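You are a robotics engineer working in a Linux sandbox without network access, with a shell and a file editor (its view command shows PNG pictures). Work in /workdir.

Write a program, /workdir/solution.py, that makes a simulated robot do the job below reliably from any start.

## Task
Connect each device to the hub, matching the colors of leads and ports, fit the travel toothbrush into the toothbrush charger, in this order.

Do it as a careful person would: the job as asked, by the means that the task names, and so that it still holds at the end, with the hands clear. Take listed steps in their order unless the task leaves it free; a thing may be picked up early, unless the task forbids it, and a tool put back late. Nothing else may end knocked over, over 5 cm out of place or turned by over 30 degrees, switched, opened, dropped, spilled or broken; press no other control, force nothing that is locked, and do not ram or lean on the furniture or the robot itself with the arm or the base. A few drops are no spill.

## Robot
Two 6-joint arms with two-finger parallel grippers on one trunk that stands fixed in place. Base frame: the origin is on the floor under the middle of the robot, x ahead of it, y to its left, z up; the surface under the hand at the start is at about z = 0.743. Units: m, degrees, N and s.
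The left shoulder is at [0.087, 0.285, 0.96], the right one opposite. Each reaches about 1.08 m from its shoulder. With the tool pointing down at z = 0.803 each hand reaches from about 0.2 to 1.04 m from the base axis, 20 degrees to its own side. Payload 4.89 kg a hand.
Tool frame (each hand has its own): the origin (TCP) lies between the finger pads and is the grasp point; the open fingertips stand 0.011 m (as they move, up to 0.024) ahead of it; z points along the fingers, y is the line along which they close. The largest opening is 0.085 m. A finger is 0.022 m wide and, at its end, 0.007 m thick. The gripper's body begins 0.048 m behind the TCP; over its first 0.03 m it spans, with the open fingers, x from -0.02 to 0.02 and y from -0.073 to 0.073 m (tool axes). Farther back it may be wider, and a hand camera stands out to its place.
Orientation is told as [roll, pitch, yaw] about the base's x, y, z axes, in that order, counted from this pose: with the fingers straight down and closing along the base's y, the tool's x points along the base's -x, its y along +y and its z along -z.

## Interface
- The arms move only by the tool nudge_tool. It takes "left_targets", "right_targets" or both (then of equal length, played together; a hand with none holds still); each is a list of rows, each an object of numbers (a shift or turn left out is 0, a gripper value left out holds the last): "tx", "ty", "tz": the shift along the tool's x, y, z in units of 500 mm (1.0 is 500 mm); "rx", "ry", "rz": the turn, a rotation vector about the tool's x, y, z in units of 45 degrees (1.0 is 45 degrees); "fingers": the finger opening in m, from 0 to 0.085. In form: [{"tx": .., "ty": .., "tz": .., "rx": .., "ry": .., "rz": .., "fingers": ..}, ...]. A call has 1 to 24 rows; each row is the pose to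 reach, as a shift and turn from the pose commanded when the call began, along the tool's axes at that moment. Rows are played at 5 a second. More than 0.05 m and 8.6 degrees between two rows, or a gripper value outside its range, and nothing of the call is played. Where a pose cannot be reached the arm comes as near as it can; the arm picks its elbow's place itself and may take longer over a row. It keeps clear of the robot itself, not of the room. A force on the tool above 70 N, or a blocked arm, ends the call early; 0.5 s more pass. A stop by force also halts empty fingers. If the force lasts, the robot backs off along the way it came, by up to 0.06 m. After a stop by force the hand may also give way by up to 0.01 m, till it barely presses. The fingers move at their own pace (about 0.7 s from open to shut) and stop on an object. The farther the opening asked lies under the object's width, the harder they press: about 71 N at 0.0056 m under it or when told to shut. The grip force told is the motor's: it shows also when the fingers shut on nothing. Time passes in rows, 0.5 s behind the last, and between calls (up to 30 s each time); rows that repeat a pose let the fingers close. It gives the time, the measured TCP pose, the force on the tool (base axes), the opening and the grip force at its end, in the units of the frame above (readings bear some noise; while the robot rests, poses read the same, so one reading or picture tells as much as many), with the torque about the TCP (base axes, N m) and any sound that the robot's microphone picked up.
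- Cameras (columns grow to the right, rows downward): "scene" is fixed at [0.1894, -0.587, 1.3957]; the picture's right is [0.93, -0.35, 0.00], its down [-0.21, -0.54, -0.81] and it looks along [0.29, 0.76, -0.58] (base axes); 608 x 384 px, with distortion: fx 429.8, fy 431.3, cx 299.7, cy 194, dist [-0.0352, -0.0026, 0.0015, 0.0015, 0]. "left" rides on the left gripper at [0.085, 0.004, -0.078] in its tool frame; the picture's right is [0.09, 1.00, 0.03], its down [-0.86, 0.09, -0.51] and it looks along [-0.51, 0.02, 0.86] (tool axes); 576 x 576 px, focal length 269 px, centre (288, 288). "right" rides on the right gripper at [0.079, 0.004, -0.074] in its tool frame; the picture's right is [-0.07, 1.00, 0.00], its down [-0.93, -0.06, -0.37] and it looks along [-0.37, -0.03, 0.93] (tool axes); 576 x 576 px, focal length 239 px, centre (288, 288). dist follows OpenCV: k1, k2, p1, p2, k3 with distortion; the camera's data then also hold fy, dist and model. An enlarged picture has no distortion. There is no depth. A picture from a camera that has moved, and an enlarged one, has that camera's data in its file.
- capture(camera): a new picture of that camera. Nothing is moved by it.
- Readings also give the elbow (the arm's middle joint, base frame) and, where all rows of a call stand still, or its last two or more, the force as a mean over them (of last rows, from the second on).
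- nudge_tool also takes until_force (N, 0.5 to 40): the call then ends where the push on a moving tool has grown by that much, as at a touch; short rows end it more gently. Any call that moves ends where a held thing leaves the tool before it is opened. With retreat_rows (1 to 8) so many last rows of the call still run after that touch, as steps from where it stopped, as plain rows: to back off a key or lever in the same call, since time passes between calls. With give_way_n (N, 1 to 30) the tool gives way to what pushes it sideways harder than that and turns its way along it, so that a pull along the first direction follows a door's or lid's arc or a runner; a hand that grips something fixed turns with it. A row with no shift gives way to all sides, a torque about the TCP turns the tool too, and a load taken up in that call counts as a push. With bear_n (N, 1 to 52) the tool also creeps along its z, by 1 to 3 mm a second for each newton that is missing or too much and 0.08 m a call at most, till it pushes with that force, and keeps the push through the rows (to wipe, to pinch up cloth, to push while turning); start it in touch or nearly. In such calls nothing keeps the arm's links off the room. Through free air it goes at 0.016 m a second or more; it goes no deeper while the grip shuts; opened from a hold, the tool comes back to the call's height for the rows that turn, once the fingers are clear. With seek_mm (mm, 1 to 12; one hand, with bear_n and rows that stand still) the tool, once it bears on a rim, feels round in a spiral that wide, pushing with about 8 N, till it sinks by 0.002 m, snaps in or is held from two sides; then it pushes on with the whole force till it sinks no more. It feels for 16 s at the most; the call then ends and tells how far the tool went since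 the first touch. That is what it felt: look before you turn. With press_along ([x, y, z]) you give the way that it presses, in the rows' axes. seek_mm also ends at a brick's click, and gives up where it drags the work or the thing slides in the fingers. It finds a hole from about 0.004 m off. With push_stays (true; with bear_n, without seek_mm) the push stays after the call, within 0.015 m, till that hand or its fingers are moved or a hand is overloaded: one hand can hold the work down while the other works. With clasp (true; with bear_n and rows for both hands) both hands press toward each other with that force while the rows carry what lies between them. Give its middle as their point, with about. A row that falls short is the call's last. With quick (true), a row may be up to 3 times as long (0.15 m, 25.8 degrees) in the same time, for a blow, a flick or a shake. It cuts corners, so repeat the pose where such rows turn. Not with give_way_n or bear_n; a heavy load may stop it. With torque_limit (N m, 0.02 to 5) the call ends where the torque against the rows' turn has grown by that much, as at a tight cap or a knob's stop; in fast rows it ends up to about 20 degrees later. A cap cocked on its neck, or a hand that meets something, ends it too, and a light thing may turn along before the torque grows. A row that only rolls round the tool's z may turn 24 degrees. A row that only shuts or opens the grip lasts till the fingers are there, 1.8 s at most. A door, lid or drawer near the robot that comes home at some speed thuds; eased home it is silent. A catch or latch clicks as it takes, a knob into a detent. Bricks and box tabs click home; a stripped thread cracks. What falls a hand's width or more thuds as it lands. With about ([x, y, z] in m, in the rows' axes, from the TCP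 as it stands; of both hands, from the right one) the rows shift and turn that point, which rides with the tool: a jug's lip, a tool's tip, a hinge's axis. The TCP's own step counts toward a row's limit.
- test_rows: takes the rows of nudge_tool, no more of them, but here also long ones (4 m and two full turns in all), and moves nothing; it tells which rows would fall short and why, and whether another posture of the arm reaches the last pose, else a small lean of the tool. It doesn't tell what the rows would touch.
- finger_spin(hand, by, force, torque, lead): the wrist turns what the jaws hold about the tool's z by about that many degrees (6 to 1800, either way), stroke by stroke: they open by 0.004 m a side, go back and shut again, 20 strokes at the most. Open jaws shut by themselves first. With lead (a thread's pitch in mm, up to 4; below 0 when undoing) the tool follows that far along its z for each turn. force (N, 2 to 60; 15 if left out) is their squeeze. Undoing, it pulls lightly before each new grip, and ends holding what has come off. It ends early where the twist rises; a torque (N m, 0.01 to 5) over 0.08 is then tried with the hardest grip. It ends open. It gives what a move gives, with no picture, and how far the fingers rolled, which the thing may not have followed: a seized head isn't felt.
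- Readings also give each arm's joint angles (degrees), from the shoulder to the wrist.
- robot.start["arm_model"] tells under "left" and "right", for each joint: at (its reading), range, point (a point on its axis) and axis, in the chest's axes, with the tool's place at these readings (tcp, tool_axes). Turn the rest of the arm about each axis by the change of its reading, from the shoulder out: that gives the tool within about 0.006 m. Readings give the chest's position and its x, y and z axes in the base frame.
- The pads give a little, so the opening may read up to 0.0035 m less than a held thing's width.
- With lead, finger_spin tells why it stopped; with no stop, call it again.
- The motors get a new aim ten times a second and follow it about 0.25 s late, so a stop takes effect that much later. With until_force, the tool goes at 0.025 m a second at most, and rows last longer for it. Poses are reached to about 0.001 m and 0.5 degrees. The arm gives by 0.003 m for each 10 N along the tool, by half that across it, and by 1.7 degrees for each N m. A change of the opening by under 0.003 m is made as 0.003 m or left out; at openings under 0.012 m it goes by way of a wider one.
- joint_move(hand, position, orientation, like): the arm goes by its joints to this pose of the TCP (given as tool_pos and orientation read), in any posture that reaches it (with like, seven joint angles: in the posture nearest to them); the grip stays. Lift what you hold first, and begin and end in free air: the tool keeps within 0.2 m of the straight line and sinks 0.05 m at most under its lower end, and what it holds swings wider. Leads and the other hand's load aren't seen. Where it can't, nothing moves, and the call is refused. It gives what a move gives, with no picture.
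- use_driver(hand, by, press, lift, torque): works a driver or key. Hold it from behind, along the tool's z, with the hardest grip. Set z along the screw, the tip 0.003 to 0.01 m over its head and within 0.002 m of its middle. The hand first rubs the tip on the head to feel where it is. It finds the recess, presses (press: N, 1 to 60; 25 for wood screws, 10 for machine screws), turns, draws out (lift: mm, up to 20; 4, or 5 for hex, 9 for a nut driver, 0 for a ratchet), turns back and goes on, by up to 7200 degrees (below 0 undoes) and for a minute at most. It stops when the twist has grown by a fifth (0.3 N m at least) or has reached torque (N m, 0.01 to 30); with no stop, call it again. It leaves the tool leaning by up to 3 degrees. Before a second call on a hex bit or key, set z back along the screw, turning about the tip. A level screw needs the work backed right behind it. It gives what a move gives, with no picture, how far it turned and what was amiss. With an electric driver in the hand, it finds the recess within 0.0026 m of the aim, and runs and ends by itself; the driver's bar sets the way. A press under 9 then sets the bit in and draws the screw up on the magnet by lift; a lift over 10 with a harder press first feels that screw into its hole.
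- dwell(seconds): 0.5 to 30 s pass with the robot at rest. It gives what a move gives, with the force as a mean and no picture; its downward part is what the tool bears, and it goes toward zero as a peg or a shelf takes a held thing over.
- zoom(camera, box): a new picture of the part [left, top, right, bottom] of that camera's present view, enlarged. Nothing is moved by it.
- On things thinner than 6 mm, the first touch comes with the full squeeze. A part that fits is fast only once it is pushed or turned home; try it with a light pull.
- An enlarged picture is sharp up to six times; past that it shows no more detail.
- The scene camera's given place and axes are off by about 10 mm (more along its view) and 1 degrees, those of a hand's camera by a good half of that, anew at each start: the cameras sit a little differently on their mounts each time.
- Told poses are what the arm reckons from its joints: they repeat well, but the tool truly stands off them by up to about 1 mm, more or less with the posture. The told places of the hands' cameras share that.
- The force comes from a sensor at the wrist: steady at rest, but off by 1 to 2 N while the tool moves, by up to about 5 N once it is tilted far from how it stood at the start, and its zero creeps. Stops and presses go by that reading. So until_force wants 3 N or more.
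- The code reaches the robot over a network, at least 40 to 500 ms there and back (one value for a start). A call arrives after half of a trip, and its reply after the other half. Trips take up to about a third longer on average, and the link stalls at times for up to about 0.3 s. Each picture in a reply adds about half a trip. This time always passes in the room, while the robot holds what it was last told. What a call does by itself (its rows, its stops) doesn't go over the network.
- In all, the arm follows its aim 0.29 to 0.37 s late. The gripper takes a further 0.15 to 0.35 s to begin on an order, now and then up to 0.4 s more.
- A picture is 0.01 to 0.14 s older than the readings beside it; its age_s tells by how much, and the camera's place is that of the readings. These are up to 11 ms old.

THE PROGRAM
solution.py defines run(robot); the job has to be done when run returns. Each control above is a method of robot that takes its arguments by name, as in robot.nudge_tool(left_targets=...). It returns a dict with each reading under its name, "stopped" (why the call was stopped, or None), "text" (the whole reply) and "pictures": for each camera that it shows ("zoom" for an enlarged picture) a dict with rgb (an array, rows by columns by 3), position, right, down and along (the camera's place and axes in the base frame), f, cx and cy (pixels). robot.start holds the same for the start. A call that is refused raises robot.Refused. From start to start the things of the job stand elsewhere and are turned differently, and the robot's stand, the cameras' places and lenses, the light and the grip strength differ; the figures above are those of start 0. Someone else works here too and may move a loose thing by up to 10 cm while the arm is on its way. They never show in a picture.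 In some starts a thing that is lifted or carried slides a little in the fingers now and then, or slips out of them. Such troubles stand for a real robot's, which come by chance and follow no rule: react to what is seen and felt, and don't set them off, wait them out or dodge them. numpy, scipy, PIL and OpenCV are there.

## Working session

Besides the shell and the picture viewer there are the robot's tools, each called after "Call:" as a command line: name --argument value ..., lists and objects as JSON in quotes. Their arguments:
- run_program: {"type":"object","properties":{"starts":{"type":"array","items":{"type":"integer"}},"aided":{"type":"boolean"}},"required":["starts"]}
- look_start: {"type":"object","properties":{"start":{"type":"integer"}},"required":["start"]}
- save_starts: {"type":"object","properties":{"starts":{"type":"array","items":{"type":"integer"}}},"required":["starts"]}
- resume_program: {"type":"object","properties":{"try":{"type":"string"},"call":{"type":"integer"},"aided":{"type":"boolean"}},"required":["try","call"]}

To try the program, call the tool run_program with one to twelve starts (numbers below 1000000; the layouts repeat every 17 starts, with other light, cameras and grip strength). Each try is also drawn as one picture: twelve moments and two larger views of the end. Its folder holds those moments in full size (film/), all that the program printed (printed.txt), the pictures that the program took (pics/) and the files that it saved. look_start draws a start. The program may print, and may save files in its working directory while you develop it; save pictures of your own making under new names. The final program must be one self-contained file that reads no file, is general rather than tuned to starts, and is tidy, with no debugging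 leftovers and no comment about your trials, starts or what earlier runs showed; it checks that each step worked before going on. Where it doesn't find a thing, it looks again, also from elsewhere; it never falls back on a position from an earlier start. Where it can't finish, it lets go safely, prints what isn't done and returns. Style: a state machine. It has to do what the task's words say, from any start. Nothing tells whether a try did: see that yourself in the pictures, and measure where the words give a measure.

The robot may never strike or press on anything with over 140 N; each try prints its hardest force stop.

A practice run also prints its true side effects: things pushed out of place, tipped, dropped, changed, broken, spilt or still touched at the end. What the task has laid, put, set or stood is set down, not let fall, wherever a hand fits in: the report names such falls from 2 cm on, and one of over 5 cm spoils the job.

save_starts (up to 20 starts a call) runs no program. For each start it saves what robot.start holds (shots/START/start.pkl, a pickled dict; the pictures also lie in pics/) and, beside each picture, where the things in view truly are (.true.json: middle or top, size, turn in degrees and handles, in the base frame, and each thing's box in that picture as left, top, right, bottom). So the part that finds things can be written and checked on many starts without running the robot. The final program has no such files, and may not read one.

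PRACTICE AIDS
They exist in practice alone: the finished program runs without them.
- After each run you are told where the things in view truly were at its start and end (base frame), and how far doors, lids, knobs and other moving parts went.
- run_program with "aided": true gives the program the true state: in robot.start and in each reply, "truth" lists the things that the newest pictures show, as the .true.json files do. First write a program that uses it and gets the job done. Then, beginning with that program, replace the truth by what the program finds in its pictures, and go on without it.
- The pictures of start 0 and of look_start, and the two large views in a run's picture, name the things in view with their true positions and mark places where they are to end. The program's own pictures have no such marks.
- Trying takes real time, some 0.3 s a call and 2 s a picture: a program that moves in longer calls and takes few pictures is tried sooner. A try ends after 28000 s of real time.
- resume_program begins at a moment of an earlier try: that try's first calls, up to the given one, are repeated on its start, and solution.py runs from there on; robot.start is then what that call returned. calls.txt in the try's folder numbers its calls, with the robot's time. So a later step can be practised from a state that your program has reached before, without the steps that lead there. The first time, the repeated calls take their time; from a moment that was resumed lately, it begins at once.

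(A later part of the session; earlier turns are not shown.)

```bash
cd /workdir && cat src/2_vision.py
```

```text
# ----------------------------------------------------------------------------------- vision

def camera_pose(picture):
    pose = np.eye(4)
    pose[:3] = np.stack([picture[key] for key in ("right", "down", "along", "position")], 1)
    return pose


def white_balanced(rgb):
    """The picture, scaled so that its near-grey parts become grey."""
    image = rgb.astype(np.float32)
    samples = image[::4, ::4].reshape(-1, 3)
    samples = samples[(samples.min(1) > 35) & (samples.max(1) < 250)]
    gain = np.ones(3, np.float32)
    for limit in (0.3, 0.18, 0.1):
        tinted = samples * gain
        grey = samples[np.ptp(tinted, axis=1) < limit * tinted.max(1)]
        if len(grey) > 100:
            gain = 1 / np.median(grey / grey.mean(1, keepdims=True), 0)
    return image * gain


def lookup(image, pixels):
    """Values of an image at (column, row) places; zero outside it."""
    rows_and_columns = [pixels[..., 1], pixels[..., 0]]
    return ndimage.map_coordinates(np.asarray(image, np.float32), rows_and_columns, order=1)


class View:
    """A picture from a hand's camera, with where each lead colour shows in it."""

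    def __init__(self, hand, picture):
        self.hand = hand
        self.told = camera_pose(picture)
        self.focal = picture["f"]
        self.centre = np.array([picture["cx"], picture["cy"]]) - 0.5
        self.rgb = cv2.GaussianBlur(white_balanced(picture["rgb"]), (0, 0), 0.8)
        self.grey = self.rgb.mean(2)
        red, green, blue = np.moveaxis(self.rgb, 2, 0)
        chroma = red - (green + blue) / 2 + 0.866j * (green - blue)
        self.tint, self.mask = {}, {}
        for colour, (hue, saturation) in COLOURS.items():
            turned = chroma * np.exp(-1j * np.radians(hue))
            tint = np.maximum(turned.real - 0.8 * np.abs(turned.imag), 0).astype(np.float32)
            self.tint[colour] = tint
            self.mask[colour] = tint > 0.8 * saturation * self.rgb.max(2) + 5

    @property
    def pose(self):
        return shifted(self.told @ self.hand.mount_error, self.hand.bias)

    @property
    def eye(self):
        return place(self.pose)

    def project(self, points, pose=None):
        local = to_local(self.pose if pose is None else pose, points)
        return self.centre + self.focal * local[..., :2] / np.maximum(local[..., 2:], 1e-3)

    def rays(self, pixels):
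        flat = (np.asarray(pixels, float) - self.centre) / self.focal
        return unit(np.concatenate([flat, np.ones_like(flat[..., :1])], -1) @ self.pose[:3, :3].T)

    def pixel_size(self, point):
        return max(to_local(self.pose, point)[2], 0.02) / self.focal

    def frames(self, pixels, border=0):
        size = np.array(self.grey.shape[::-1])
        return np.all((pixels >= border) & (pixels <= size - 1 - border), axis=-1)

    def sample(self, image, points):
        return lookup(image, self.project(points))

    def paint(self, solids, grow=0):
        """Mask of the pixels covered by convex solids, each given by its points."""
        canvas = np.zeros(self.grey.shape, np.uint8)
        for points in solids:
            pixels = np.clip(self.project(points), -2e4, 2e4).round().astype(np.int32)
            cv2.fillConvexPoly(canvas, cv2.convexHull(pixels), 1)
        return cv2.dilate(canvas, disc(grow)) > 0


def disc(radius):
    size = 2 * int(round(radius)) + 1
    return cv2.getStructuringElement(cv2.MORPH_ELLIPSE, (size, size))


def silhouette(points, eye):
    """Those points of a convex solid that outline it as seen from the eye, in order."""
    along = unit(points.mean(0) - eye)
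    across = np.linalg.svd(along[None])[2][1:]
    flat = (points - eye) @ across.T / ((points - eye) @ along)[:, None]
    return points[cv2.convexHull((1e3 * flat).astype(np.float32), returnPoints=False).ravel()]


class Stripes:
    """The colour stripes on a front face, by their sideways places."""

    def __init__(self, places):
        self.places = places

    def outlines(self, eye):
        corners = np.array([(0, -1, -1), (0, 1, -1), (0, 1, 1), (0, -1, 1)]) * (0, *STRIPE_SIZE)
        return [(colour, corners / 2 + Y * y) for colour, y in self.places.items()]


class PlugShape:
    """The coloured part of a plug: a rounded body, a strain relief and the start of the cord."""

    def __init__(self, colour, kind):
        self.colour, self.kind = colour, kind
        radius = 0.002
        half = np.array([PLUG_LENGTH, PLUG_WIDTH[kind], PLUG_HEIGHT]) / 2 - radius
        rounding = unit(lattice(*[(0, 1, 2)] * 3).reshape(-1, 3)[1:]) * radius
        signs = lattice(*[(-1, 1)] * 3).reshape(-1, 1, 3)
        ring = np.roll(direction(np.arange(0, 360, 15)), 1, axis=1)
        self.solids = [
            (signs * (half + rounding)).reshape(-1, 3),
            np.vstack([ring * 0.0044 - X * PLUG_LENGTH / 2, ring * 0.0027 - X * PLUG_TAIL]),
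        ]
        self.stub = np.vstack([ring * 0.002 - X * PLUG_TAIL, ring * 0.0035 - X * 0.034])

    def outlines(self, eye):
        found = [(self.colour, silhouette(solid, eye)) for solid in self.solids]
        return found + [(None, silhouette(self.stub, eye))]


class BandShape:
    """The coloured band of the toothbrush, whose z runs from its foot to its head."""

    def outlines(self, eye):
        spread = np.degrees(np.arccos(min(BRUSH_RADIUS / max(length(eye[:2]), 1e-6), 0.99)))
        arc = BRUSH_RADIUS * direction(bearing(eye) + np.linspace(-spread, spread, 19))
        return [(BRUSH_COLOUR, np.vstack([arc + Z * BRUSH_BAND[0], arc[::-1] + Z * BRUSH_BAND[1]]))]


@dataclass
class Body:
    """A shape at a pose; support is the share of its outline that the pictures confirmed."""
    shape: object
    pose: np.ndarray
    scale: float = 1.0
    support: float = 0.0

    def point(self, local):
        return to_world(self.pose, np.multiply(local, self.scale))


@dataclass
class Sighting:
    """Points of a shape and the picture edges, by place and normal, on which they should lie."""
    view: View
    points: np.ndarray
    pixels: np.ndarray
    normals: np.ndarray


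def outline_samples(body, view, screens):
    """For each outline of a body: its colour, visible points on it, their pixels and normals."""
    outlines = body.shape.outlines(to_local(body.pose, view.eye) / body.scale)
    polygons = [view.project(body.point(loop)).astype(np.float32) for _, loop in outlines]
    for (colour, loop), polygon in zip(outlines, polygons):
        if colour is None:
            continue
        points = resample(np.vstack([loop, loop[:1]]), 1 + int(
            length(loop - np.roll(loop, 1, 0)).sum() / 0.0012))[:-1]
        pixels = view.project(body.point(points))
        tangents = unit(np.roll(pixels, -1, 0) - np.roll(pixels, 1, 0))
        normals = tangents[:, ::-1] * (1, -1) * np.sign(cv2.contourArea(polygon, oriented=True))
        keep = view.frames(pixels, 4) & ~hidden(screens, body.point(points), view.eye)
        for other in polygons:
            if other is not polygon:
                keep &= [cv2.pointPolygonTest(other, tuple(p), True) < -2 for p in pixels]
        if keep.any():
            yield colour, points[keep], pixels[keep], normals[keep]


def edge_offsets(view, colour, pixels, normals, reach):
    """How far along each normal the colour ends, in pixels; NaN where it does not."""
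    steps = np.arange(-np.ceil(reach) - 4, np.ceil(reach) + 4.1, 0.5)
    probes = pixels[:, None] + steps[:, None] * normals[:, None]
    inside = lookup(view.mask[colour], probes) > 0.5
    ends = inside[:, :-1] & ~inside[:, 1:] & (np.abs(steps[:-1]) <= reach + 1)
    nearest = np.where(ends, np.abs(steps[:-1]), np.inf).argmin(1)
    window = np.clip(nearest[:, None] + np.arange(-7, 6), 0, len(steps) - 1)
    tint = np.take_along_axis(lookup(view.tint[colour], probes), window, 1)
    fall = np.maximum(-np.diff(tint, axis=1), 0) ** 2 + 1e-9
    offsets = (fall * (steps[window[:, :-1]] + 0.25)).sum(1) / fall.sum(1)
    return np.where(ends.any(1), offsets, np.nan)


def sight_edges(body, views, reach, screens=()):
    """Edges found within reach of a body's outline, and the share that lies right on it."""
    sightings, agreement = [], [np.zeros(1)]
    for view in views:
        size = view.pixel_size(place(body.pose))
        for colour, points, pixels, normals in outline_samples(body, view, screens):
            offsets = edge_offsets(view, colour, pixels, normals, reach / size)
            found = np.isfinite(offsets)
            edges = pixels + offsets[:, None] * normals
            sightings.append(Sighting(view, points[found], edges[found], normals[found]))
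            tolerance = max(0.0007 / size, 1.5)
            agreement.append(np.nan_to_num(np.exp(-(offsets / tolerance) ** 2)))
    return sightings, float(np.concatenate(agreement).mean())


def varied(body, change):
    return replace(body, pose=body.pose @ small_motion(change), scale=body.scale * (1 + change[6]))


def adjust(body, sightings, spread, softness, change=None):
    """Robust least squares for the change of a body that explains the sightings.

    spread is the prior's deviation for shift (3), turn (3) and scale; six more values let the
    camera's place and turn on its mount change as well.
    """
    spread = np.asarray(spread, float)
    sizes = [s.view.pixel_size(place(body.pose)) / softness for s in sightings]
    poses = [s.view.pose for s in sightings]

    def misses(values):
        values = values * spread
        moved = varied(body, values)
        mount = small_motion(values[7:]) if len(values) > 7 else np.eye(4)
        return np.concatenate([np.zeros(1)] + [
            size * ((s.view.project(moved.point(s.points), pose @ mount) - s.pixels)
                    * s.normals).sum(1)
            for s, pose, size in zip(sightings, poses, sizes)])

    identity = np.eye(len(spread))
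    values = np.zeros(len(spread)) if change is None else change / spread
    for _ in range(2):
        miss = misses(values)
        slope = np.stack([(misses(values + 1e-3 * e) - miss) / 1e-3 for e in identity], 1)
        step = np.zeros(len(spread))
        for _ in range(8):
            weighted = slope.T * 0.5 / (1 + (miss + slope @ step) ** 2)
            step = -np.linalg.solve(weighted @ slope + identity, weighted @ miss + values)
        values = values + step
    return values * spread


def fit(body, views, spread, reaches=(0.005, 0.003, 0.0015, 0.001), screens=()):
    """Move a body until its outline lies on the colour edges in the views."""
    change, fitted = None, body
    for reach in reaches:
        sightings, _ = sight_edges(fitted, views, reach, screens)
        change = adjust(body, sightings, spread, reach / 5, change)
        fitted = varied(body, change)
    return replace(fitted, support=sight_edges(fitted, views, 0.0015, screens)[1])


def best_supported(bodies):
    return max(bodies, key=lambda body: body.support)
```

```bash
cd /workdir && cat src/3_hand.py
```

```text
# ------------------------------------------------------------------------------------ hands

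TOOL_AXES = np.array([-1, 1, -1])
FULLY_OPEN = 0.085
PAD_HALF_WIDTH = 0.011
FAST, SLOW, CREEP = 0.04, 0.015, 0.002


def finger_reach(opening):
    """How far the fingertips stand beyond the grasp point."""
    return 0.024 - 0.013 * (opening / FULLY_OPEN) ** 3


def balls(start, end, count, radius):
    """A line of spheres, as rows of x, y, z and radius."""
    return np.c_[np.linspace(start, end, count), np.full(count, radius)]


def gripper_spheres(opening):
    """Spheres that fill the gripper and wrist, in the hand's frame."""
    half, tip, share = opening / 2, -finger_reach(opening), opening / FULLY_OPEN
    quarter = np.vstack([
        balls((0.0077, half + 0.0033, tip + 0.0033), (0.0077, half + 0.0033, tip + 0.036), 6, 0.0034),
        balls((0.002, half + 0.0033, tip + 0.0033), (0.002, half + 0.0033, tip + 0.0033), 1, 0.0034),
        balls((0.002, half + 0.008, tip + 0.012), (0.002, half + 0.008, tip + 0.036), 4, 0.006),
        balls((0.005, half + 0.009, tip + 0.046), (0.005, half + 0.018, tip + 0.048), 2, 0.009),
        balls((0.005, half + 0.026, tip + 0.05), (0.005, 0.058 + 0.005 * share, 0.066 + 0.02 * share),
              5, 0.010),
        balls((0.009, half + 0.007, tip + 0.064), (0.009, 0.013, 0.07), 3, 0.011),
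        balls((0, 0.015, 0.068), (0, 0.022, 0.09), 2, 0.023),
        balls((0.024, 0.006, 0.112), (0.006, 0.024, 0.112), 2, 0.018),
    ])
    mirrored = [quarter * (x, y, 1, 1) for x in (-1, 1) for y in (-1, 1)]
    return np.vstack(mirrored + [
        balls((0, 0, 0.135), (0, 0, 0.27), 5, 0.046),
        balls((0.044, -0.008, 0.092), (0.044, 0.008, 0.092), 2, 0.017),
        balls((0.044, -0.008, 0.11), (0.044, 0.008, 0.11), 2, 0.017),
    ])


class Linkage:
    """Closed-form model of an arm in its elbow-up posture."""

    def __init__(self, model, chest):
        points = np.array(model["point"]) + chest
        side = np.array(model["axis"][1])
        tcp, tool = np.array(model["tcp"]) + chest, np.array(model["tool_axes"])[2]
        self.base = points[0]
        self.hand_length = (tcp - points[5]) @ tool
        wrist = tcp - self.hand_length * tool
        self.offset = (wrist - self.base) @ side
        joints = np.array([points[1], points[3], points[4], wrist])
        self.upper, self.fore, self.wrist_length = length(np.cross(np.diff(joints, axis=0), side))

    def heading(self, poses):
        """Bearing of the plane in which the arm folds."""
        out = (place(poses) + self.hand_length * poses[..., :3, 2] - self.base)[..., :2]
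        return bearing(out) - np.degrees(np.arcsin(np.clip(self.offset / length(out), -1, 1)))

    def solve(self, poses):
        """For hand poses: whether each is reached, its wrist twist, and spheres along the arm."""
        ahead, up = poses[:, :3, 0], poses[:, :3, 2]
        wrist = place(poses) + self.hand_length * up
        side = direction(self.heading(poses) + 90)
        link = unit(np.cross(side, up))
        bend = wrist - self.wrist_length * link
        cuff = bend - self.offset * side
        span = length(cuff - self.base)
        twist = np.degrees(np.arctan2((np.cross(link, ahead) * up).sum(1), (link * ahead).sum(1)))
        reached = ((span > 0.15) & (span < 0.985 * (self.upper + self.fore))
                   & (length((wrist - self.base)[:, :2]) > abs(self.offset) + 0.025)
                   & (np.abs((side * up).sum(1)) < 0.94) & (np.abs(twist) < 166))
        out = unit(cuff - self.base)
        along = (span ** 2 + self.upper ** 2 - self.fore ** 2) / (2 * span)
        rise = np.sqrt(np.maximum(self.upper ** 2 - along ** 2, 0))
        elbow = self.base + out * along[:, None] + np.cross(out, side) * rise[:, None]
        centres = np.concatenate([np.linspace(wrist, bend - 0.02 * link, 4),
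                                  np.linspace(bend, cuff - 0.15 * self.offset * side, 4),
                                  np.linspace(cuff, elbow, 8)])
        return reached, twist, np.moveaxis(centres, 0, 1)


class Hand:
    """One arm with its gripper and camera."""
    ARM_RADIUS = 0.055

    def __init__(self, robot, side):
        self.robot, self.side = robot, side
        self.outward = 1 if side == "left" else -1
        self.linkage = Linkage(robot.start["arm_model"][side], robot.start["chest position"])
        # Found by calibration: the arm's offset against the other, and the camera's on its mount.
        self.bias = np.zeros(3)
        self.mount_error = np.eye(4)
        self.reply = robot.start
        picture = robot.start["pictures"][side]
        self.told_mount = inverse(self.pose) @ camera_pose(picture)
        self.focal, self.size = picture["f"], picture["rgb"].shape[0]

    @property
    def pose(self):
        roll, pitch, yaw = self.reply[self.side + "_orientation"]
        return frame(self.reply[self.side + "_tool_pos"] + self.bias, yaw, -pitch, roll)

    @property
    def opening(self):
        return min(max(self.reply[self.side + "_grip_width"], 0.0), FULLY_OPEN)

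    @property
    def force(self):
        return np.array(self.reply[self.side + "_ft_force"])

    @property
    def mount(self):
        return self.told_mount @ self.mount_error

    def heard(self, *sounds):
        lines = [line for line in self.reply["text"].splitlines() if line.startswith("heard")]
        return any(sound in line for line in lines for sound in sounds)

    def spheres(self, opening):
        camera = to_world(self.mount, -0.02 * Z)
        return np.vstack([gripper_spheres(opening), balls(camera, camera, 1, 0.03),
                          balls(camera, (-0.035, 0, 0.12), 4, 0.012)])

    def pads(self):
        """The finger pads as they stand now."""
        half, tip = self.opening / 2, -finger_reach(self.opening)
        return [Box(self.pose, (-PAD_HALF_WIDTH, y, tip), (PAD_HALF_WIDTH, y + 0.007, tip + 0.04))
                for y in (half + 0.0003, -half - 0.0073)]

    def with_eye_at(self, eye, yaw, lean, roll=0.0):
        """The pose that puts the camera at a place."""
        pose = frame(eye, yaw, lean, roll)
        return shifted(pose, -pose[..., :3, :3] @ place(self.mount))

    def path(self, waypoints, step):
        """Poses at most a step apart along straight lines, within the wrist's range of twist."""
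        corners = []
        for pose in waypoints:
            yaw, lean, roll = angles(pose)
            heading = self.linkage.heading(pose)
            corners.append(np.r_[place(pose), heading + wrap(yaw - heading), lean, roll])
        legs = []
        for start, end in zip(corners, corners[1:]):
            turn = min(7.0, 400 * step)
            count = max(length((end - start)[:3]) / step, np.abs(end - start)[3:].sum() / turn, 1)
            legs += [np.linspace(start, end, int(np.ceil(count)) + 1)[1:], end[None]]
        values = np.vstack(legs)
        return frame(values[:, :3], *values[:, 3:].T)

    def play(self, motions, fingers=None, **options):
        """Run rows, given as poses in the hand's own frame; False if the call was stopped."""
        rows = []
        for motion in motions:
            turn = Rotation.from_matrix(motion[:3, :3]).as_rotvec(degrees=True)
            values = np.r_[place(motion) * TOOL_AXES / 0.5, turn * TOOL_AXES / 45]
            rows.append(dict(zip(("tx", "ty", "tz", "rx", "ry", "rz"), values.tolist())))
            if fingers is not None:
                rows[-1]["fingers"] = float(fingers)
        self.reply = self.robot.nudge_tool(**{self.side + "_targets": rows}, **options)
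        return not self.reply["stopped"]

    def move(self, goals, step=FAST, fingers=None, **options):
        """Move through poses; False if a call was stopped on the way."""
        poses = self.path([self.pose, *goals], step)
        for chunk in np.array_split(poses, np.ceil(len(poses) / 23)):
            if not self.play(inverse(self.pose) @ [*chunk, chunk[-1]], fingers, **options):
                return False
        return True

    def go(self, goals, step=FAST, fingers=None, **options):
        """Move through poses and insist on arriving."""
        if not self.move(goals, step, fingers, **options):
            raise Setback(f"the {self.side} hand was {self.reply['stopped']}")
        if length(place(self.pose) - place(goals[-1])) > 0.01:
            raise Setback(f"the {self.side} hand fell short of its goal")

    def grip(self, opening):
        self.play([np.eye(4)] * 2, opening)

    def capture(self):
        return View(self, self.robot.capture(camera=self.side)["pictures"][self.side])

    def zoom(self, target, radius):
        """An enlarged view of what lies within a radius of the target."""
        local = to_local(self.pose @ self.mount, target)
        scale = self.focal / max(local[2], 0.02)
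        half = int(np.clip(radius * scale, self.size / 12, self.size / 2))
        middle = np.clip(self.size / 2 + scale * local[:2], half, self.size - half).astype(int)
        box = np.r_[middle - half, middle + half].tolist()
        return View(self, self.robot.zoom(camera=self.side, box=box)["pictures"]["zoom"])
```

View /workdir/start0/pics/000_scene.png

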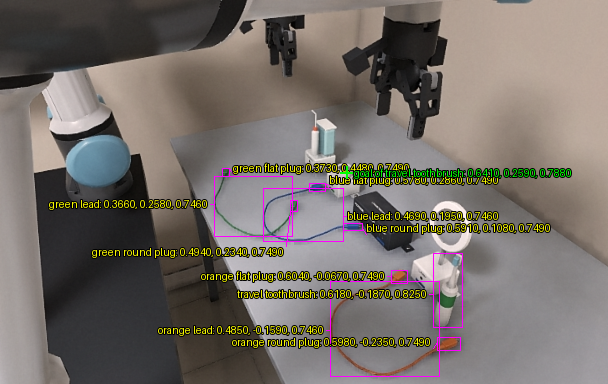

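```bash
cd /workdir && cat solution.py && cat lib0.py && ls runs runs/* && ls shots/3 shots/3/pics && cat tile.py
```

```text
import numpy as np, cv2, pickle
from scipy.spatial.transform import Rotation as Rot
R0=np.diag([-1.,1.,-1.])
def rpy(r,p,y): return Rot.from_euler('xyz',[r,p,y],degrees=True).as_matrix()@R0
class Arm:
    def __init__(s,robot,side):
        s.r=robot; s.side=side; s.upd(robot.start)
    def upd(s,rep):
        s.rep=rep; s.p=np.array(rep[s.side+'_tool_pos']); s.R=rpy(*rep[s.side+'_orientation'])
        s.F=np.array(rep[s.side+'_ft_force']); s.w=rep[s.side+'_grip_width']
    def row(s,p,R,f=None):
        t=s.R.T@(np.array(p)-s.p)/0.5; rv=Rot.from_matrix(s.R.T@R).as_rotvec(degrees=True)/45
        d=dict(zip(['tx','ty','tz','rx','ry','rz'],map(float,[*t,*rv])))
        if f is not None: d['fingers']=float(f)
        return d
    def call(s,rows,**k):
        rep=s.r.nudge_tool(**{s.side+'_targets':rows},**k); s.upd(rep); return rep
    def go(s,p,R=None,f=None,step=0.04,hold=1,**k):
        R=s.R if R is None else R; p=np.array(p,float)
        while True:
            rv=Rot.from_matrix(s.R.T@R).as_rotvec()
            n=int(max(1,np.ceil(np.linalg.norm(p-s.p)/step),np.ceil(np.degrees(np.linalg.norm(rv))/7.5)))
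            m=min(n,22)
            rows=[s.row(s.p+(p-s.p)*i/n,s.R@Rot.from_rotvec(rv*i/n).as_matrix(),f) for i in range(1,m+1)]
            rep=s.call(rows+[rows[-1]]*hold,**k)
            if m==n or rep['stopped']: return rep
    def grip(s,f):
        return s.call([{'fingers':f}]*2)
def proj(pic,P):
    d=np.asarray(P)-pic['position']; z=d@pic['along']
    return np.stack([pic['cx']+pic['f']*(d@pic['right'])/z, pic['cy']+pic['f']*(d@pic['down'])/z],-1)
def look(robot,side,P,half=48):
    pic=robot.capture(camera=side)['pictures'][side]
    u,v=np.clip(np.round(proj(pic,P)),half,576-half).astype(int).tolist()
    return robot.zoom(camera=side,box=[u-half,v-half,u+half,v+half])['pictures']['zoom']
class Eye:
    def __init__(s,arm):
        s.arm=arm; pic=arm.r.start['pictures'][arm.side]
        s.t=arm.R.T@(pic['position']-arm.p); s.C=arm.R.T@np.stack([pic['right'],pic['down'],pic['along']],1); s.f=pic['f']
    def px(s,P):
        a=s.arm; d=(a.R@s.C).T@(np.asarray(P)-a.p-a.R@s.t); return 288+s.f*d[:2]/d[2], d[2]
    def zoom(s,P,r):
        uv,z=s.px(P); half=int(np.clip(r*s.f/z,48,288))
        u,v=np.clip(np.round(uv),half,576-half).astype(int).tolist()
        return s.arm.r.zoom(camera=s.arm.side,box=[u-half,v-half,u+half,v+half])['pictures']['zoom']
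    def pose(s,P,dist,el,az,off=12,roll=0):
        # camera looks at P from elevation el, heading az; P appears 'off' degrees from the tool z axis toward the fingers
        el_,az_=np.radians([el,az]); d=np.array([np.cos(el_)*np.cos(az_),np.cos(el_)*np.sin(az_),-np.sin(el_)])
        R=Rot.from_rotvec(d*np.radians(roll)).as_matrix()@rpy(0,-(90-el-off),az)
        return np.asarray(P)-d*dist-R@s.t,R
Z=np.array([0,0,1.])
def hd(y): return np.array([np.cos(np.radians(y)),np.sin(np.radians(y)),0])
def run(robot):
    L=Arm(robot,'left'); R=Arm(robot,'right'); EL=Eye(L); ER=Eye(R)
    def truth(): 
        return {t['name']:t for t in robot.capture(camera='scene')['truth']}
    ya=-2.15; n=hd(ya); l=hd(ya+90); tz=0.7319
    ch=np.array([519.83,118.93,757.5])/1e3; hub=np.array([513.83,-56,757.5])/1e3
    ports={'green flat':hub,'orange flat':hub+l*0.0513,'blue flat':hub-l*0.0513,'green round':ch,'orange round':ch+0.1302*l,'blue round':ch-0.36*l}
    def extra(rep): return [x for x in rep['text'].split('\n') if not x.startswith(('left','right','chest','time'))]
    def do(A,E,name,mode):
        t=truth()[name+' plug']; y=(t['yaw']+90+180)%360-180; print(name,t)
        c=np.array(t['centre'])+hd(y)*0.0005; c[2]=tz+0.0066
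        Rg=rpy(0,-25,y); p=c-hd(y)*0.002+Z*0.0-Rg@np.array([0,0,0.024])+hd(y)*0.001; p[2]=tz+0.0012+0.024*np.cos(np.radians(25))+0.011*np.sin(np.radians(25))
        A.go([p[0]-0.05,p[1],0.98],Rg,f=0.035); A.go(p+Z*0.06-n*0.02,Rg); A.go(p+Z*0.02,Rg); A.go(p,Rg,step=0.008,hold=2); print(' down',A.F); A.grip(0); print(' grip',A.w,A.F,A.rep[A.side+'_finger_force'])
        rel=A.R.T@(c-A.p); E.zoom(c,0.03)
        A.go(A.p+Z*0.06-n*0.02,step=0.02)
        Rp=rpy(0,-25,ya); goal=ports[name]-n*0.0143-Rp@rel
        A.go(goal-n*0.05+Z*0.04,Rp,step=0.02); A.go(goal-n*0.02,Rp,step=0.01);A.go(goal-n*0.013,Rp,step=0.01,hold=2); E.zoom(A.p+A.R@rel,0.03)
        print(' before',truth()[name+' plug'],A.F)
        if mode=='steps':
            for k in range(22):
                A.call([A.row(A.p+n*0.001,A.R)]); print('  ',k,np.round((A.p-goal)*1e3,1),A.F,A.rep[A.side+'_orientation'],extra(A.rep))
                if np.linalg.norm(A.F)>45: break
        elif mode=='until':
            for f in (4,30):
                A.go(goal+n*0.008,Rp,step=0.001,until_force=f,hold=0); print('  ',np.round((A.p-goal)*1e3,1),A.F,extra(A.rep),A.rep['stopped'])
            A.call([{'tx':0}]); print('  ',np.round((A.p-goal)*1e3,1),A.F,extra(A.rep))
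        else:
            A.go(A.p+l*0.002+Z*0.002)
            A.call([{'tx':0}]*3,bear_n=35,seek_mm=5,press_along=(A.R.T@n).tolist()); print('  ',np.round((A.p-goal)*1e3,1),A.F,extra(A.rep),A.rep['stopped'],A.rep['time_s'])
        A.grip(0.03); print('  ',np.round((A.p-goal)*1e3,1),A.F,extra(A.rep))
        A.go(A.p-A.R[:,2]*0.06); E.zoom(ports[name],0.03)
        print(' after',truth()[name+' plug'],ports[name])
    do(L,EL,'green flat','steps'); do(L,EL,'green round','steps'); do(L,EL,'blue flat','until')
    L.go([0.42,0.1,1.0]); L.go([0.45,0.35,1.05],rpy(0,0,0))
    do(R,ER,'blue round','seek'); do(R,ER,'orange flat','seek')
    R.go([0.42,-0.1,1.0]); R.go([0.45,-0.35,1.05],rpy(0,0,0))
import numpy as np, cv2, pickle
from scipy.spatial.transform import Rotation as Rot
R0=np.diag([-1.,1.,-1.])
def rpy(r,p,y): return Rot.from_euler('xyz',[r,p,y],degrees=True).as_matrix()@R0
class Arm:
    def __init__(s,robot,side):
        s.r=robot; s.side=side; s.upd(robot.start)
    def upd(s,rep):
        s.rep=rep; s.p=np.array(rep[s.side+'_tool_pos']); s.R=rpy(*rep[s.side+'_orientation'])
        s.F=np.array(rep[s.side+'_ft_force']); s.w=rep[s.side+'_grip_width']
    def row(s,p,R,f=None):
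        t=s.R.T@(np.array(p)-s.p)/0.5; rv=Rot.from_matrix(s.R.T@R).as_rotvec(degrees=True)/45
        d=dict(zip(['tx','ty','tz','rx','ry','rz'],map(float,[*t,*rv])))
        if f is not None: d['fingers']=float(f)
        return d
    def call(s,rows,**k):
        rep=s.r.nudge_tool(**{s.side+'_targets':rows},**k); s.upd(rep); return rep
    def go(s,p,R=None,f=None,step=0.04,hold=1,**k):
        R=s.R if R is None else R; p=np.array(p,float)
        while True:
            rv=Rot.from_matrix(s.R.T@R).as_rotvec()
            n=int(max(1,np.ceil(np.linalg.norm(p-s.p)/step),np.ceil(np.degrees(np.linalg.norm(rv))/7.5)))
            m=min(n,22)
            rows=[s.row(s.p+(p-s.p)*i/n,s.R@Rot.from_rotvec(rv*i/n).as_matrix(),f) for i in range(1,m+1)]
            rep=s.call(rows+[rows[-1]]*hold,**k)
            if m==n or rep['stopped']: return rep
    def grip(s,f):
        return s.call([{'fingers':f}]*2)
def proj(pic,P):
    d=np.asarray(P)-pic['position']; z=d@pic['along']
    return np.stack([pic['cx']+pic['f']*(d@pic['right'])/z, pic['cy']+pic['f']*(d@pic['down'])/z],-1)
def look(robot,side,P,half=48):
    pic=robot.capture(camera=side)['pictures'][side]
    u,v=np.clip(np.round(proj(pic,P)),half,576-half).astype(int).tolist()
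    return robot.zoom(camera=side,box=[u-half,v-half,u+half,v+half])['pictures']['zoom']
class Eye:
    def __init__(s,arm):
        s.arm=arm; pic=arm.r.start['pictures'][arm.side]
        s.t=arm.R.T@(pic['position']-arm.p); s.C=arm.R.T@np.stack([pic['right'],pic['down'],pic['along']],1); s.f=pic['f']
    def px(s,P):
        a=s.arm; d=(a.R@s.C).T@(np.asarray(P)-a.p-a.R@s.t); return 288+s.f*d[:2]/d[2], d[2]
    def zoom(s,P,r):
        uv,z=s.px(P); half=int(np.clip(r*s.f/z,48,288))
        u,v=np.clip(np.round(uv),half,576-half).astype(int).tolist()
        return s.arm.r.zoom(camera=s.arm.side,box=[u-half,v-half,u+half,v+half])['pictures']['zoom']
    def pose(s,P,dist,el,az,off=12,roll=0):
        # camera looks at P from elevation el, heading az; P appears 'off' degrees from the tool z axis toward the fingers
        el_,az_=np.radians([el,az]); d=np.array([np.cos(el_)*np.cos(az_),np.cos(el_)*np.sin(az_),-np.sin(el_)])
        R=Rot.from_rotvec(d*np.radians(roll)).as_matrix()@rpy(0,-(90-el-off),az)
        return np.asarray(P)-d*dist-R@s.t,R
runs:
002_start0
003_start0
005_start16
005_start3
005_start6
006_start16
007_start16

runs/002_start0:
calls.txt
film
film.png
pics
printed.txt
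solution.py

runs/003_start0:
calls.txt
film
film.png
pics
printed.txt
solution.py

runs/005_start16:
calls.txt
film
film.png
pics
printed.txt
solution.py

runs/005_start3:
calls.txt
film
film.png
pics
printed.txt
solution.py

runs/005_start6:
calls.txt
film
film.png
pics
printed.txt
solution.py

runs/006_start16:
calls.txt
film
film.png
pics
printed.txt
solution.py

runs/007_start16:
calls.txt
film
film.png
pics
printed.txt
solution.py
shots/3:
pics
start.pkl

shots/3/pics:
000_left.json
000_left.png
000_left.true.json
000_right.json
000_right.png
000_right.true.json
000_scene.json
000_scene.png
000_scene.true.json
import sys,numpy as np,cv2
out,cols,size=sys.argv[1],int(sys.argv[2]),int(sys.argv[3]); fs=sys.argv[4:]
ims=[]
for f in fs:
    im=cv2.imread(f); s=size/max(im.shape[:2]); im=cv2.resize(im,None,fx=s,fy=s,interpolation=cv2.INTER_AREA if s<1 else cv2.INTER_CUBIC)
    z=np.zeros((size,size,3),np.uint8); z[:im.shape[0],:im.shape[1]]=im[:size,:size]
    cv2.putText(z,'/'.join([f.split('/')[1][:14] if f.count('/')>1 else '',f.split('/')[-1][:-4]]),(3,14),0,0.45,(0,255,255),1); ims.append(z)
while len(ims)%cols: ims.append(ims[0]*0)
cv2.imwrite(out,np.vstack([np.hstack(ims[k:k+cols]) for k in range(0,len(ims),cols)]))
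```

```bash
cd /workdir && ls -la v && cat mont2.py && for d in runs/*; do echo $d $(ls $d/pics | grep png | wc -l); done; cat runs/007_start16/printed.txt | cut -c1-260 | head -80
```

```text
total 23756
drwxr-xr-x 2 agent agent    4096 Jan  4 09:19 .
drwxr-xr-x 8 agent agent    4096 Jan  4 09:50 ..
-rw-r--r-- 1 agent agent 3490434 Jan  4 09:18 m0.png
-rw-r--r-- 1 agent agent 3117019 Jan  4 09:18 m1.png
-rw-r--r-- 1 agent agent 3516275 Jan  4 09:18 m2.png
-rw-r--r-- 1 agent agent 3148126 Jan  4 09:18 m3.png
-rw-r--r-- 1 agent agent 3563049 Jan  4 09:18 m4.png
-rw-r--r-- 1 agent agent 2318351 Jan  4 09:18 m5.png
-rw-r--r-- 1 agent agent 3272871 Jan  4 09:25 sc.png
-rw-r--r-- 1 agent agent 1874437 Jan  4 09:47 t.png
import pickle,numpy as np,cv2,sys,json
from PIL import Image
def ld(i): return pickle.load(open(f'shots/{i}/start.pkl','rb'))
ims=[]
ids=[0,17,34,51,68,85,102,1700,1,18,35,1701,19,1702,20,1703,21,17004,22,170005]
for i in ids:
    im=ld(i)['pictures']['scene']['rgb'].copy(); cv2.putText(im,str(i),(10,360),0,1,(255,255,0),2); ims.append(cv2.resize(im,(456,288),interpolation=cv2.INTER_AREA))
Image.fromarray(np.vstack([np.hstack(ims[k:k+4]) for k in range(0,20,4)])).save('v/sc.png')
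for i in ids[:12]:
    T={}
    for c in ['scene','left','right']:
        for t in json.load(open(f'shots/{i}/pics/000_{c}.true.json'))['things']: T[t['name']]=t
    print(i, ' | '.join(f"{''.join(w[0] for w in n.split())} {t.get('centre',t.get('top'))} {t['yaw']:.0f}" for n,t in T.items() if 'lead' not in n).replace(', ',','), T['travel toothbrush']['size'][2])
runs/002_start0 15
runs/003_start0 17
runs/005_start16 43
runs/005_start3 43
runs/005_start6 43
runs/006_start16 15
runs/007_start16 33
green flat {'name': 'green flat plug', 'centre': [0.486, 0.33, 0.738], 'size': [0.017, 0.013, 0.048], 'yaw': -101.0, 'tilt': 90, 'foot_top_z': [0.731, 0.744]}
 down [ 0.3 -0.3 -0.1]
 grip 0.017 [ 0.6 -0.4 -0.1] 68.9
 before {'name': 'green flat plug', 'centre': [0.486, -0.056, 0.757], 'size': [0.017, 0.013, 0.048], 'yaw': -92.0, 'tilt': 90, 'foot_top_z': [0.75, 0.764]} [-0.1 -0.2 -0.6]
   0 [-11.5   0.1   0.2] [ 0.1 -0.5 -0.3] [0.1, -24.9, -1.9] []
   1 [-10.6   0.1  -0. ] [-0.3 -0.6 -0.6] [0.1, -24.9, -1.9] []
   2 [-9.8 -0.   0.9] [-0.8  0.1  1.2] [0.0, -25.2, -1.9] []
   3 [-9.5 -0.   0.8] [-2.   0.3  2.4] [0.0, -25.2, -1.9] []
   4 [-8.8 -0.2  0.8] [-3.8  0.1  2.5] [0.1, -25.1, -1.9] []
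   5 [-8.3 -0.3  0.8] [-4.2  0.2  2.6] [0.1, -25.1, -1.9] []
   6 [-8.3 -0.3  0.8] [-4.9  0.1  2.7] [0.1, -25.0, -1.9] []
   7 [-7.4 -0.4  1. ] [-6.7  1.2  3.2] [0.1, -25.0, -2.0] []
   8 [-7.3 -0.4  1.1] [-9.8  0.8  3.9] [0.1, -24.8, -2.0] []
   9 [-6.2 -0.2  1. ] [-10.    0.9   3.9] [0.2, -24.8, -2.0] []
   10 [-6.1 -0.2  1. ] [-9.3  1.   3.8] [0.2, -24.8, -2.0] []
   11 [-6.1 -0.2  1.1] [-12.    0.8   4.3] [0.2, -24.7, -2.1] []
   12 [-6.  -0.2  1.1] [-14.9   1.1   4.6] [0.2, -24.6, -2.1] []
   13 [-4.3 -0.2  1.2] [-11.5   0.3   3.6] [0.2, -24.6, -2.1] []
   14 [-1.6 -0.3  1.2] [-9.8  0.6  4.8] [0.2, -24.8, -2.0] ['heard: snap']
   15 [-1.5 -0.3  1.2] [-12.2   0.8   4.4] [0.2, -24.7, -2.1] []
   16 [-1.4 -0.3  1.3] [-15.2   1.    4.9] [0.2, -24.6, -2.1] []
   17 [-1.3 -0.3  1.4] [-18.2   1.5   4.9] [0.2, -24.4, -2.1] []
   18 [-1.3 -0.3  1.5] [-21.    1.6   5. ] [0.2, -24.3, -2.1] []
   19 [-1.2 -0.3  1.5] [-21.    2.    5.1] [0.2, -24.3, -2.1] []
   20 [-1.1 -0.3  1.5] [-23.6   2.1   5.6] [0.3, -24.1, -2.2] []
   21 [-0.3 -0.3  1.3] [-24.9   2.3   5.2] [0.3, -24.1, -2.2] []
   [ 0.6 -0.2  1.4] [-0.4 -0.3 -0.1] []
 after {'name': 'green flat plug', 'centre': [0.498, -0.056, 0.758], 'size': [0.017, 0.013, 0.048], 'yaw': -92.0, 'tilt': 90, 'foot_top_z': [0.751, 0.765]} [ 0.51383 -0.056    0.7575 ]
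green round {'name': 'green round plug', 'centre': [0.396, 0.108, 0.738], 'size': [0.013, 0.013, 0.049], 'yaw': -65.0, 'tilt': 90, 'foot_top_z': [0.731, 0.744]}
 down [-0.7 -1.8 16.8]
 grip 0.0133 [-2.3 -4.7 15.7] 68.9
 before {'name': 'green round plug', 'centre': [0.493, 0.116, 0.758], 'size': [0.013, 0.013, 0.049], 'yaw': -92.0, 'tilt': 90, 'foot_top_z': [0.751, 0.764]} [-0.5  0.2 -1.5]
   0 [-11.9   0.1   0.8] [-0.3  0.3 -1. ] [0.1, -25.0, -1.9] []
   1 [-11.    0.1   0.9] [-1.2  0.6 -0.6] [0.1, -25.0, -1.9] []
   2 [-10.5   0.1   0.8] [-2.6  0.6 -0.8] [0.1, -25.0, -1.9] []
   3 [-10.2   0.1   0.6] [-4.4  1.   0. ] [0.1, -24.9, -1.9] []
   4 [-9.8  0.4  0.6] [-6.9  3.5  0.3] [0.3, -24.7, -1.8] []
   5 [-9.8  0.4  0.6] [-10.4   3.5   1.3] [0.3, -24.6, -1.8] []
   6 [-9.1  0.9  0.7] [-12.    4.3   1.2] [0.4, -24.4, -1.8] []
   7 [-9.   1.1  0.7] [-12.8   3.9   1.4] [0.3, -24.4, -1.8] []
   8 [-8.6  1.4  0.9] [-15.2   3.7   2.3] [0.4, -24.3, -1.8] []
   9 [-8.8  1.4  1. ] [-18.4   5.7   3.5] [0.5, -24.1, -1.8] []
   10 [-8.6  1.4  1.1] [-21.3   6.5   4.3] [0.6, -23.9, -1.8] []
   11 [-4.7  1.6  1.3] [-14.6   7.2   1.7] [0.6, -24.2, -1.6] []
   12 [-4.7  1.6  1.3] [-14.7   6.7   2. ] [0.6, -24.3, -1.6] []
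   13 [-3.8  1.7  1.2] [-17.1   6.4   4.8] [0.6, -24.4, -1.7] []
   14 [-2.7  1.7  1.4] [-16.4   6.1   3.9] [0.5, -24.3, -1.7] []
   15 [-2.6  1.7  1.4] [-16.3   6.2   4.2] [0.5, -24.3, -1.7] []
   16 [-1.2  1.8  1.2] [-16.2   5.8   4.2] [0.5, -24.3, -1.7] ['heard: snap']
   17 [-0.8  1.8  1.3] [-18.2   5.8   2.8] [0.5, -24.1, -1.7] []
   18 [-0.4  1.7  1.5] [-21.7   8.9   5.5] [0.7, -24.1, -1.8] []
   19 [-0.3  1.8  1.6] [-24.8   6.9   3.4] [0.7, -24.0, -2.0] []
   20 [-0.2  1.9  1.7] [-25.    7.3   3.4] [0.6, -23.9, -2.0] []
   21 [-0.2  1.8  1.6] [-28.3   9.6   6.1] [0.7, -23.9, -2.0] []
   [-0.2  1.8  1.7] [-0.9  0.  -0.4] []
 after {'name': 'green round plug', 'centre': [0.505, 0.119, 0.758], 'size': [0.013, 0.013, 0.049], 'yaw': -91.0, 'tilt': 89, 'foot_top_z': [0.751, 0.765]} [0.51983 0.11893 0.7575 ]
blue flat {'name': 'blue flat plug', 'centre': [0.417, 0.096, 0.738], 'size': [0.017, 0.013, 0.048], 'yaw': -71.0, 'tilt': 90, 'foot_top_z': [0.731, 0.744]}
 down [-0.2 -0.3  0.7]
 grip 0.017 [-0.2 -0.2  0.5] 68.0
 before {'name': 'blue flat plug', 'centre': [0.485, -0.106, 0.756], 'size': [0.017, 0.013, 0.048], 'yaw': -92.0, 'tilt': 90, 'foot_top_z': [0.75, 0.763]} [-0.7 -0.2 -0.5]
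   [-9.4  0.1  0.9] [0.  0.2 1.3] ["stopped in row 5 (left hand): the force on the tool changed by as much as was asked; the commanded pose now lies on the row's line, as far along as the tool got"] stopped in row 5 (left hand): the force on the tool changed b
   [-0.3 -0.7  1.2] [-23.9   4.2   9. ] ['heard: snap'] None
   [-0.3 -0.7  1.1] [-23.9   4.2   8.8] []
   [ 0.7 -0.6  1.2] [-0.3  0.6 -0.4] []
 after {'name': 'blue flat plug', 'centre': [0.497, -0.107, 0.758], 'size': [0.017, 0.013, 0.048], 'yaw': -92.0, 'tilt': 90, 'foot_top_z': [0.751, 0.765]} [ 0.51190544 -0.10726389  0.7575    ]
blue round {'name': 'blue round plug', 'centre': [0.417, -0.086, 0.738], 'size': [0.013, 0.013, 0.049], 'yaw': -60.0, 'tilt': 90, 'foot_top_z': [0.731, 0.744]}
 down [0.9 0.5 1.5]
 grip 0.0136 [ 2.1 -0.2  0.5] 68.5
 before {'name': 'blue round plug', 'centre': [0.48, -0.241, 0.757], 'size': [0.013, 0.013, 0.049], 'yaw': -93.0, 'tilt': 91, 'foot_top_z': [0.75, 0.765]} [ 0.6 -0.3  0.8]
   [1.2 0.2 2.9] [-3.5  1.5  0.6] ['the right tool went since the first touch: [0.0094, -0.0012, 0.0019]', 'heard: snap', 'stopped in row 3 (right hand): it sank and bears again, or is held from two sides; the commanded pose is now the measured one'] stopped i
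   [1.5 0.1 2.1] [0.7 0.5 0.1] []
 after {'name': 'blue round plug', 'centre': [0.491, -0.241, 0.759], 'size': [0.013, 0.013, 0.049], 'yaw': -92.0, 'tilt': 87, 'foot_top_z': [0.751, 0.767]} [ 0.50632432 -0.24081657  0.7575    ]
orange flat {'name': 'orange flat plug', 'centre': [0.412, -0.281, 0.738], 'size': [0.017, 0.013, 0.048], 'yaw': -136.0, 'tilt': 90, 'foot_top_z': [0.731, 0.744]}
 down [ 0.6 -0.5  0.7]
 grip 0.017 [ 0.8 -0.5  0.8] 68.1
 before {'name': 'orange flat plug', 'centre': [0.487, -0.005, 0.757], 'size': [0.017, 0.013, 0.048], 'yaw': -92.0, 'tilt': 90, 'foot_top_z': [0.75, 0.764]} [0.7 0.4 0.2]
   [-1.1  0.8  4.6] [-2.2 -0.6  2.4] ['the right tool went since the first touch: [0.0072, -0.0012, 0.0034]', 'stopped in row 3 (right hand): it sank and bears again, or is held from two sides; the commanded pose is now the measured one'] stopped in row 3 (rig
   [-0.8  0.9  4.4] [ 1.  -0.4  0.2] []
 after {'name': 'orange flat plug', 'centre': [0.496, -0.005, 0.758], 'size': [0.017, 0.013, 0.048], 'yaw': -92.0, 'tilt': 88, 'foot_top_z': [0.751, 0.766]} [ 0.51575456 -0.00473611  0.7575    ]
```

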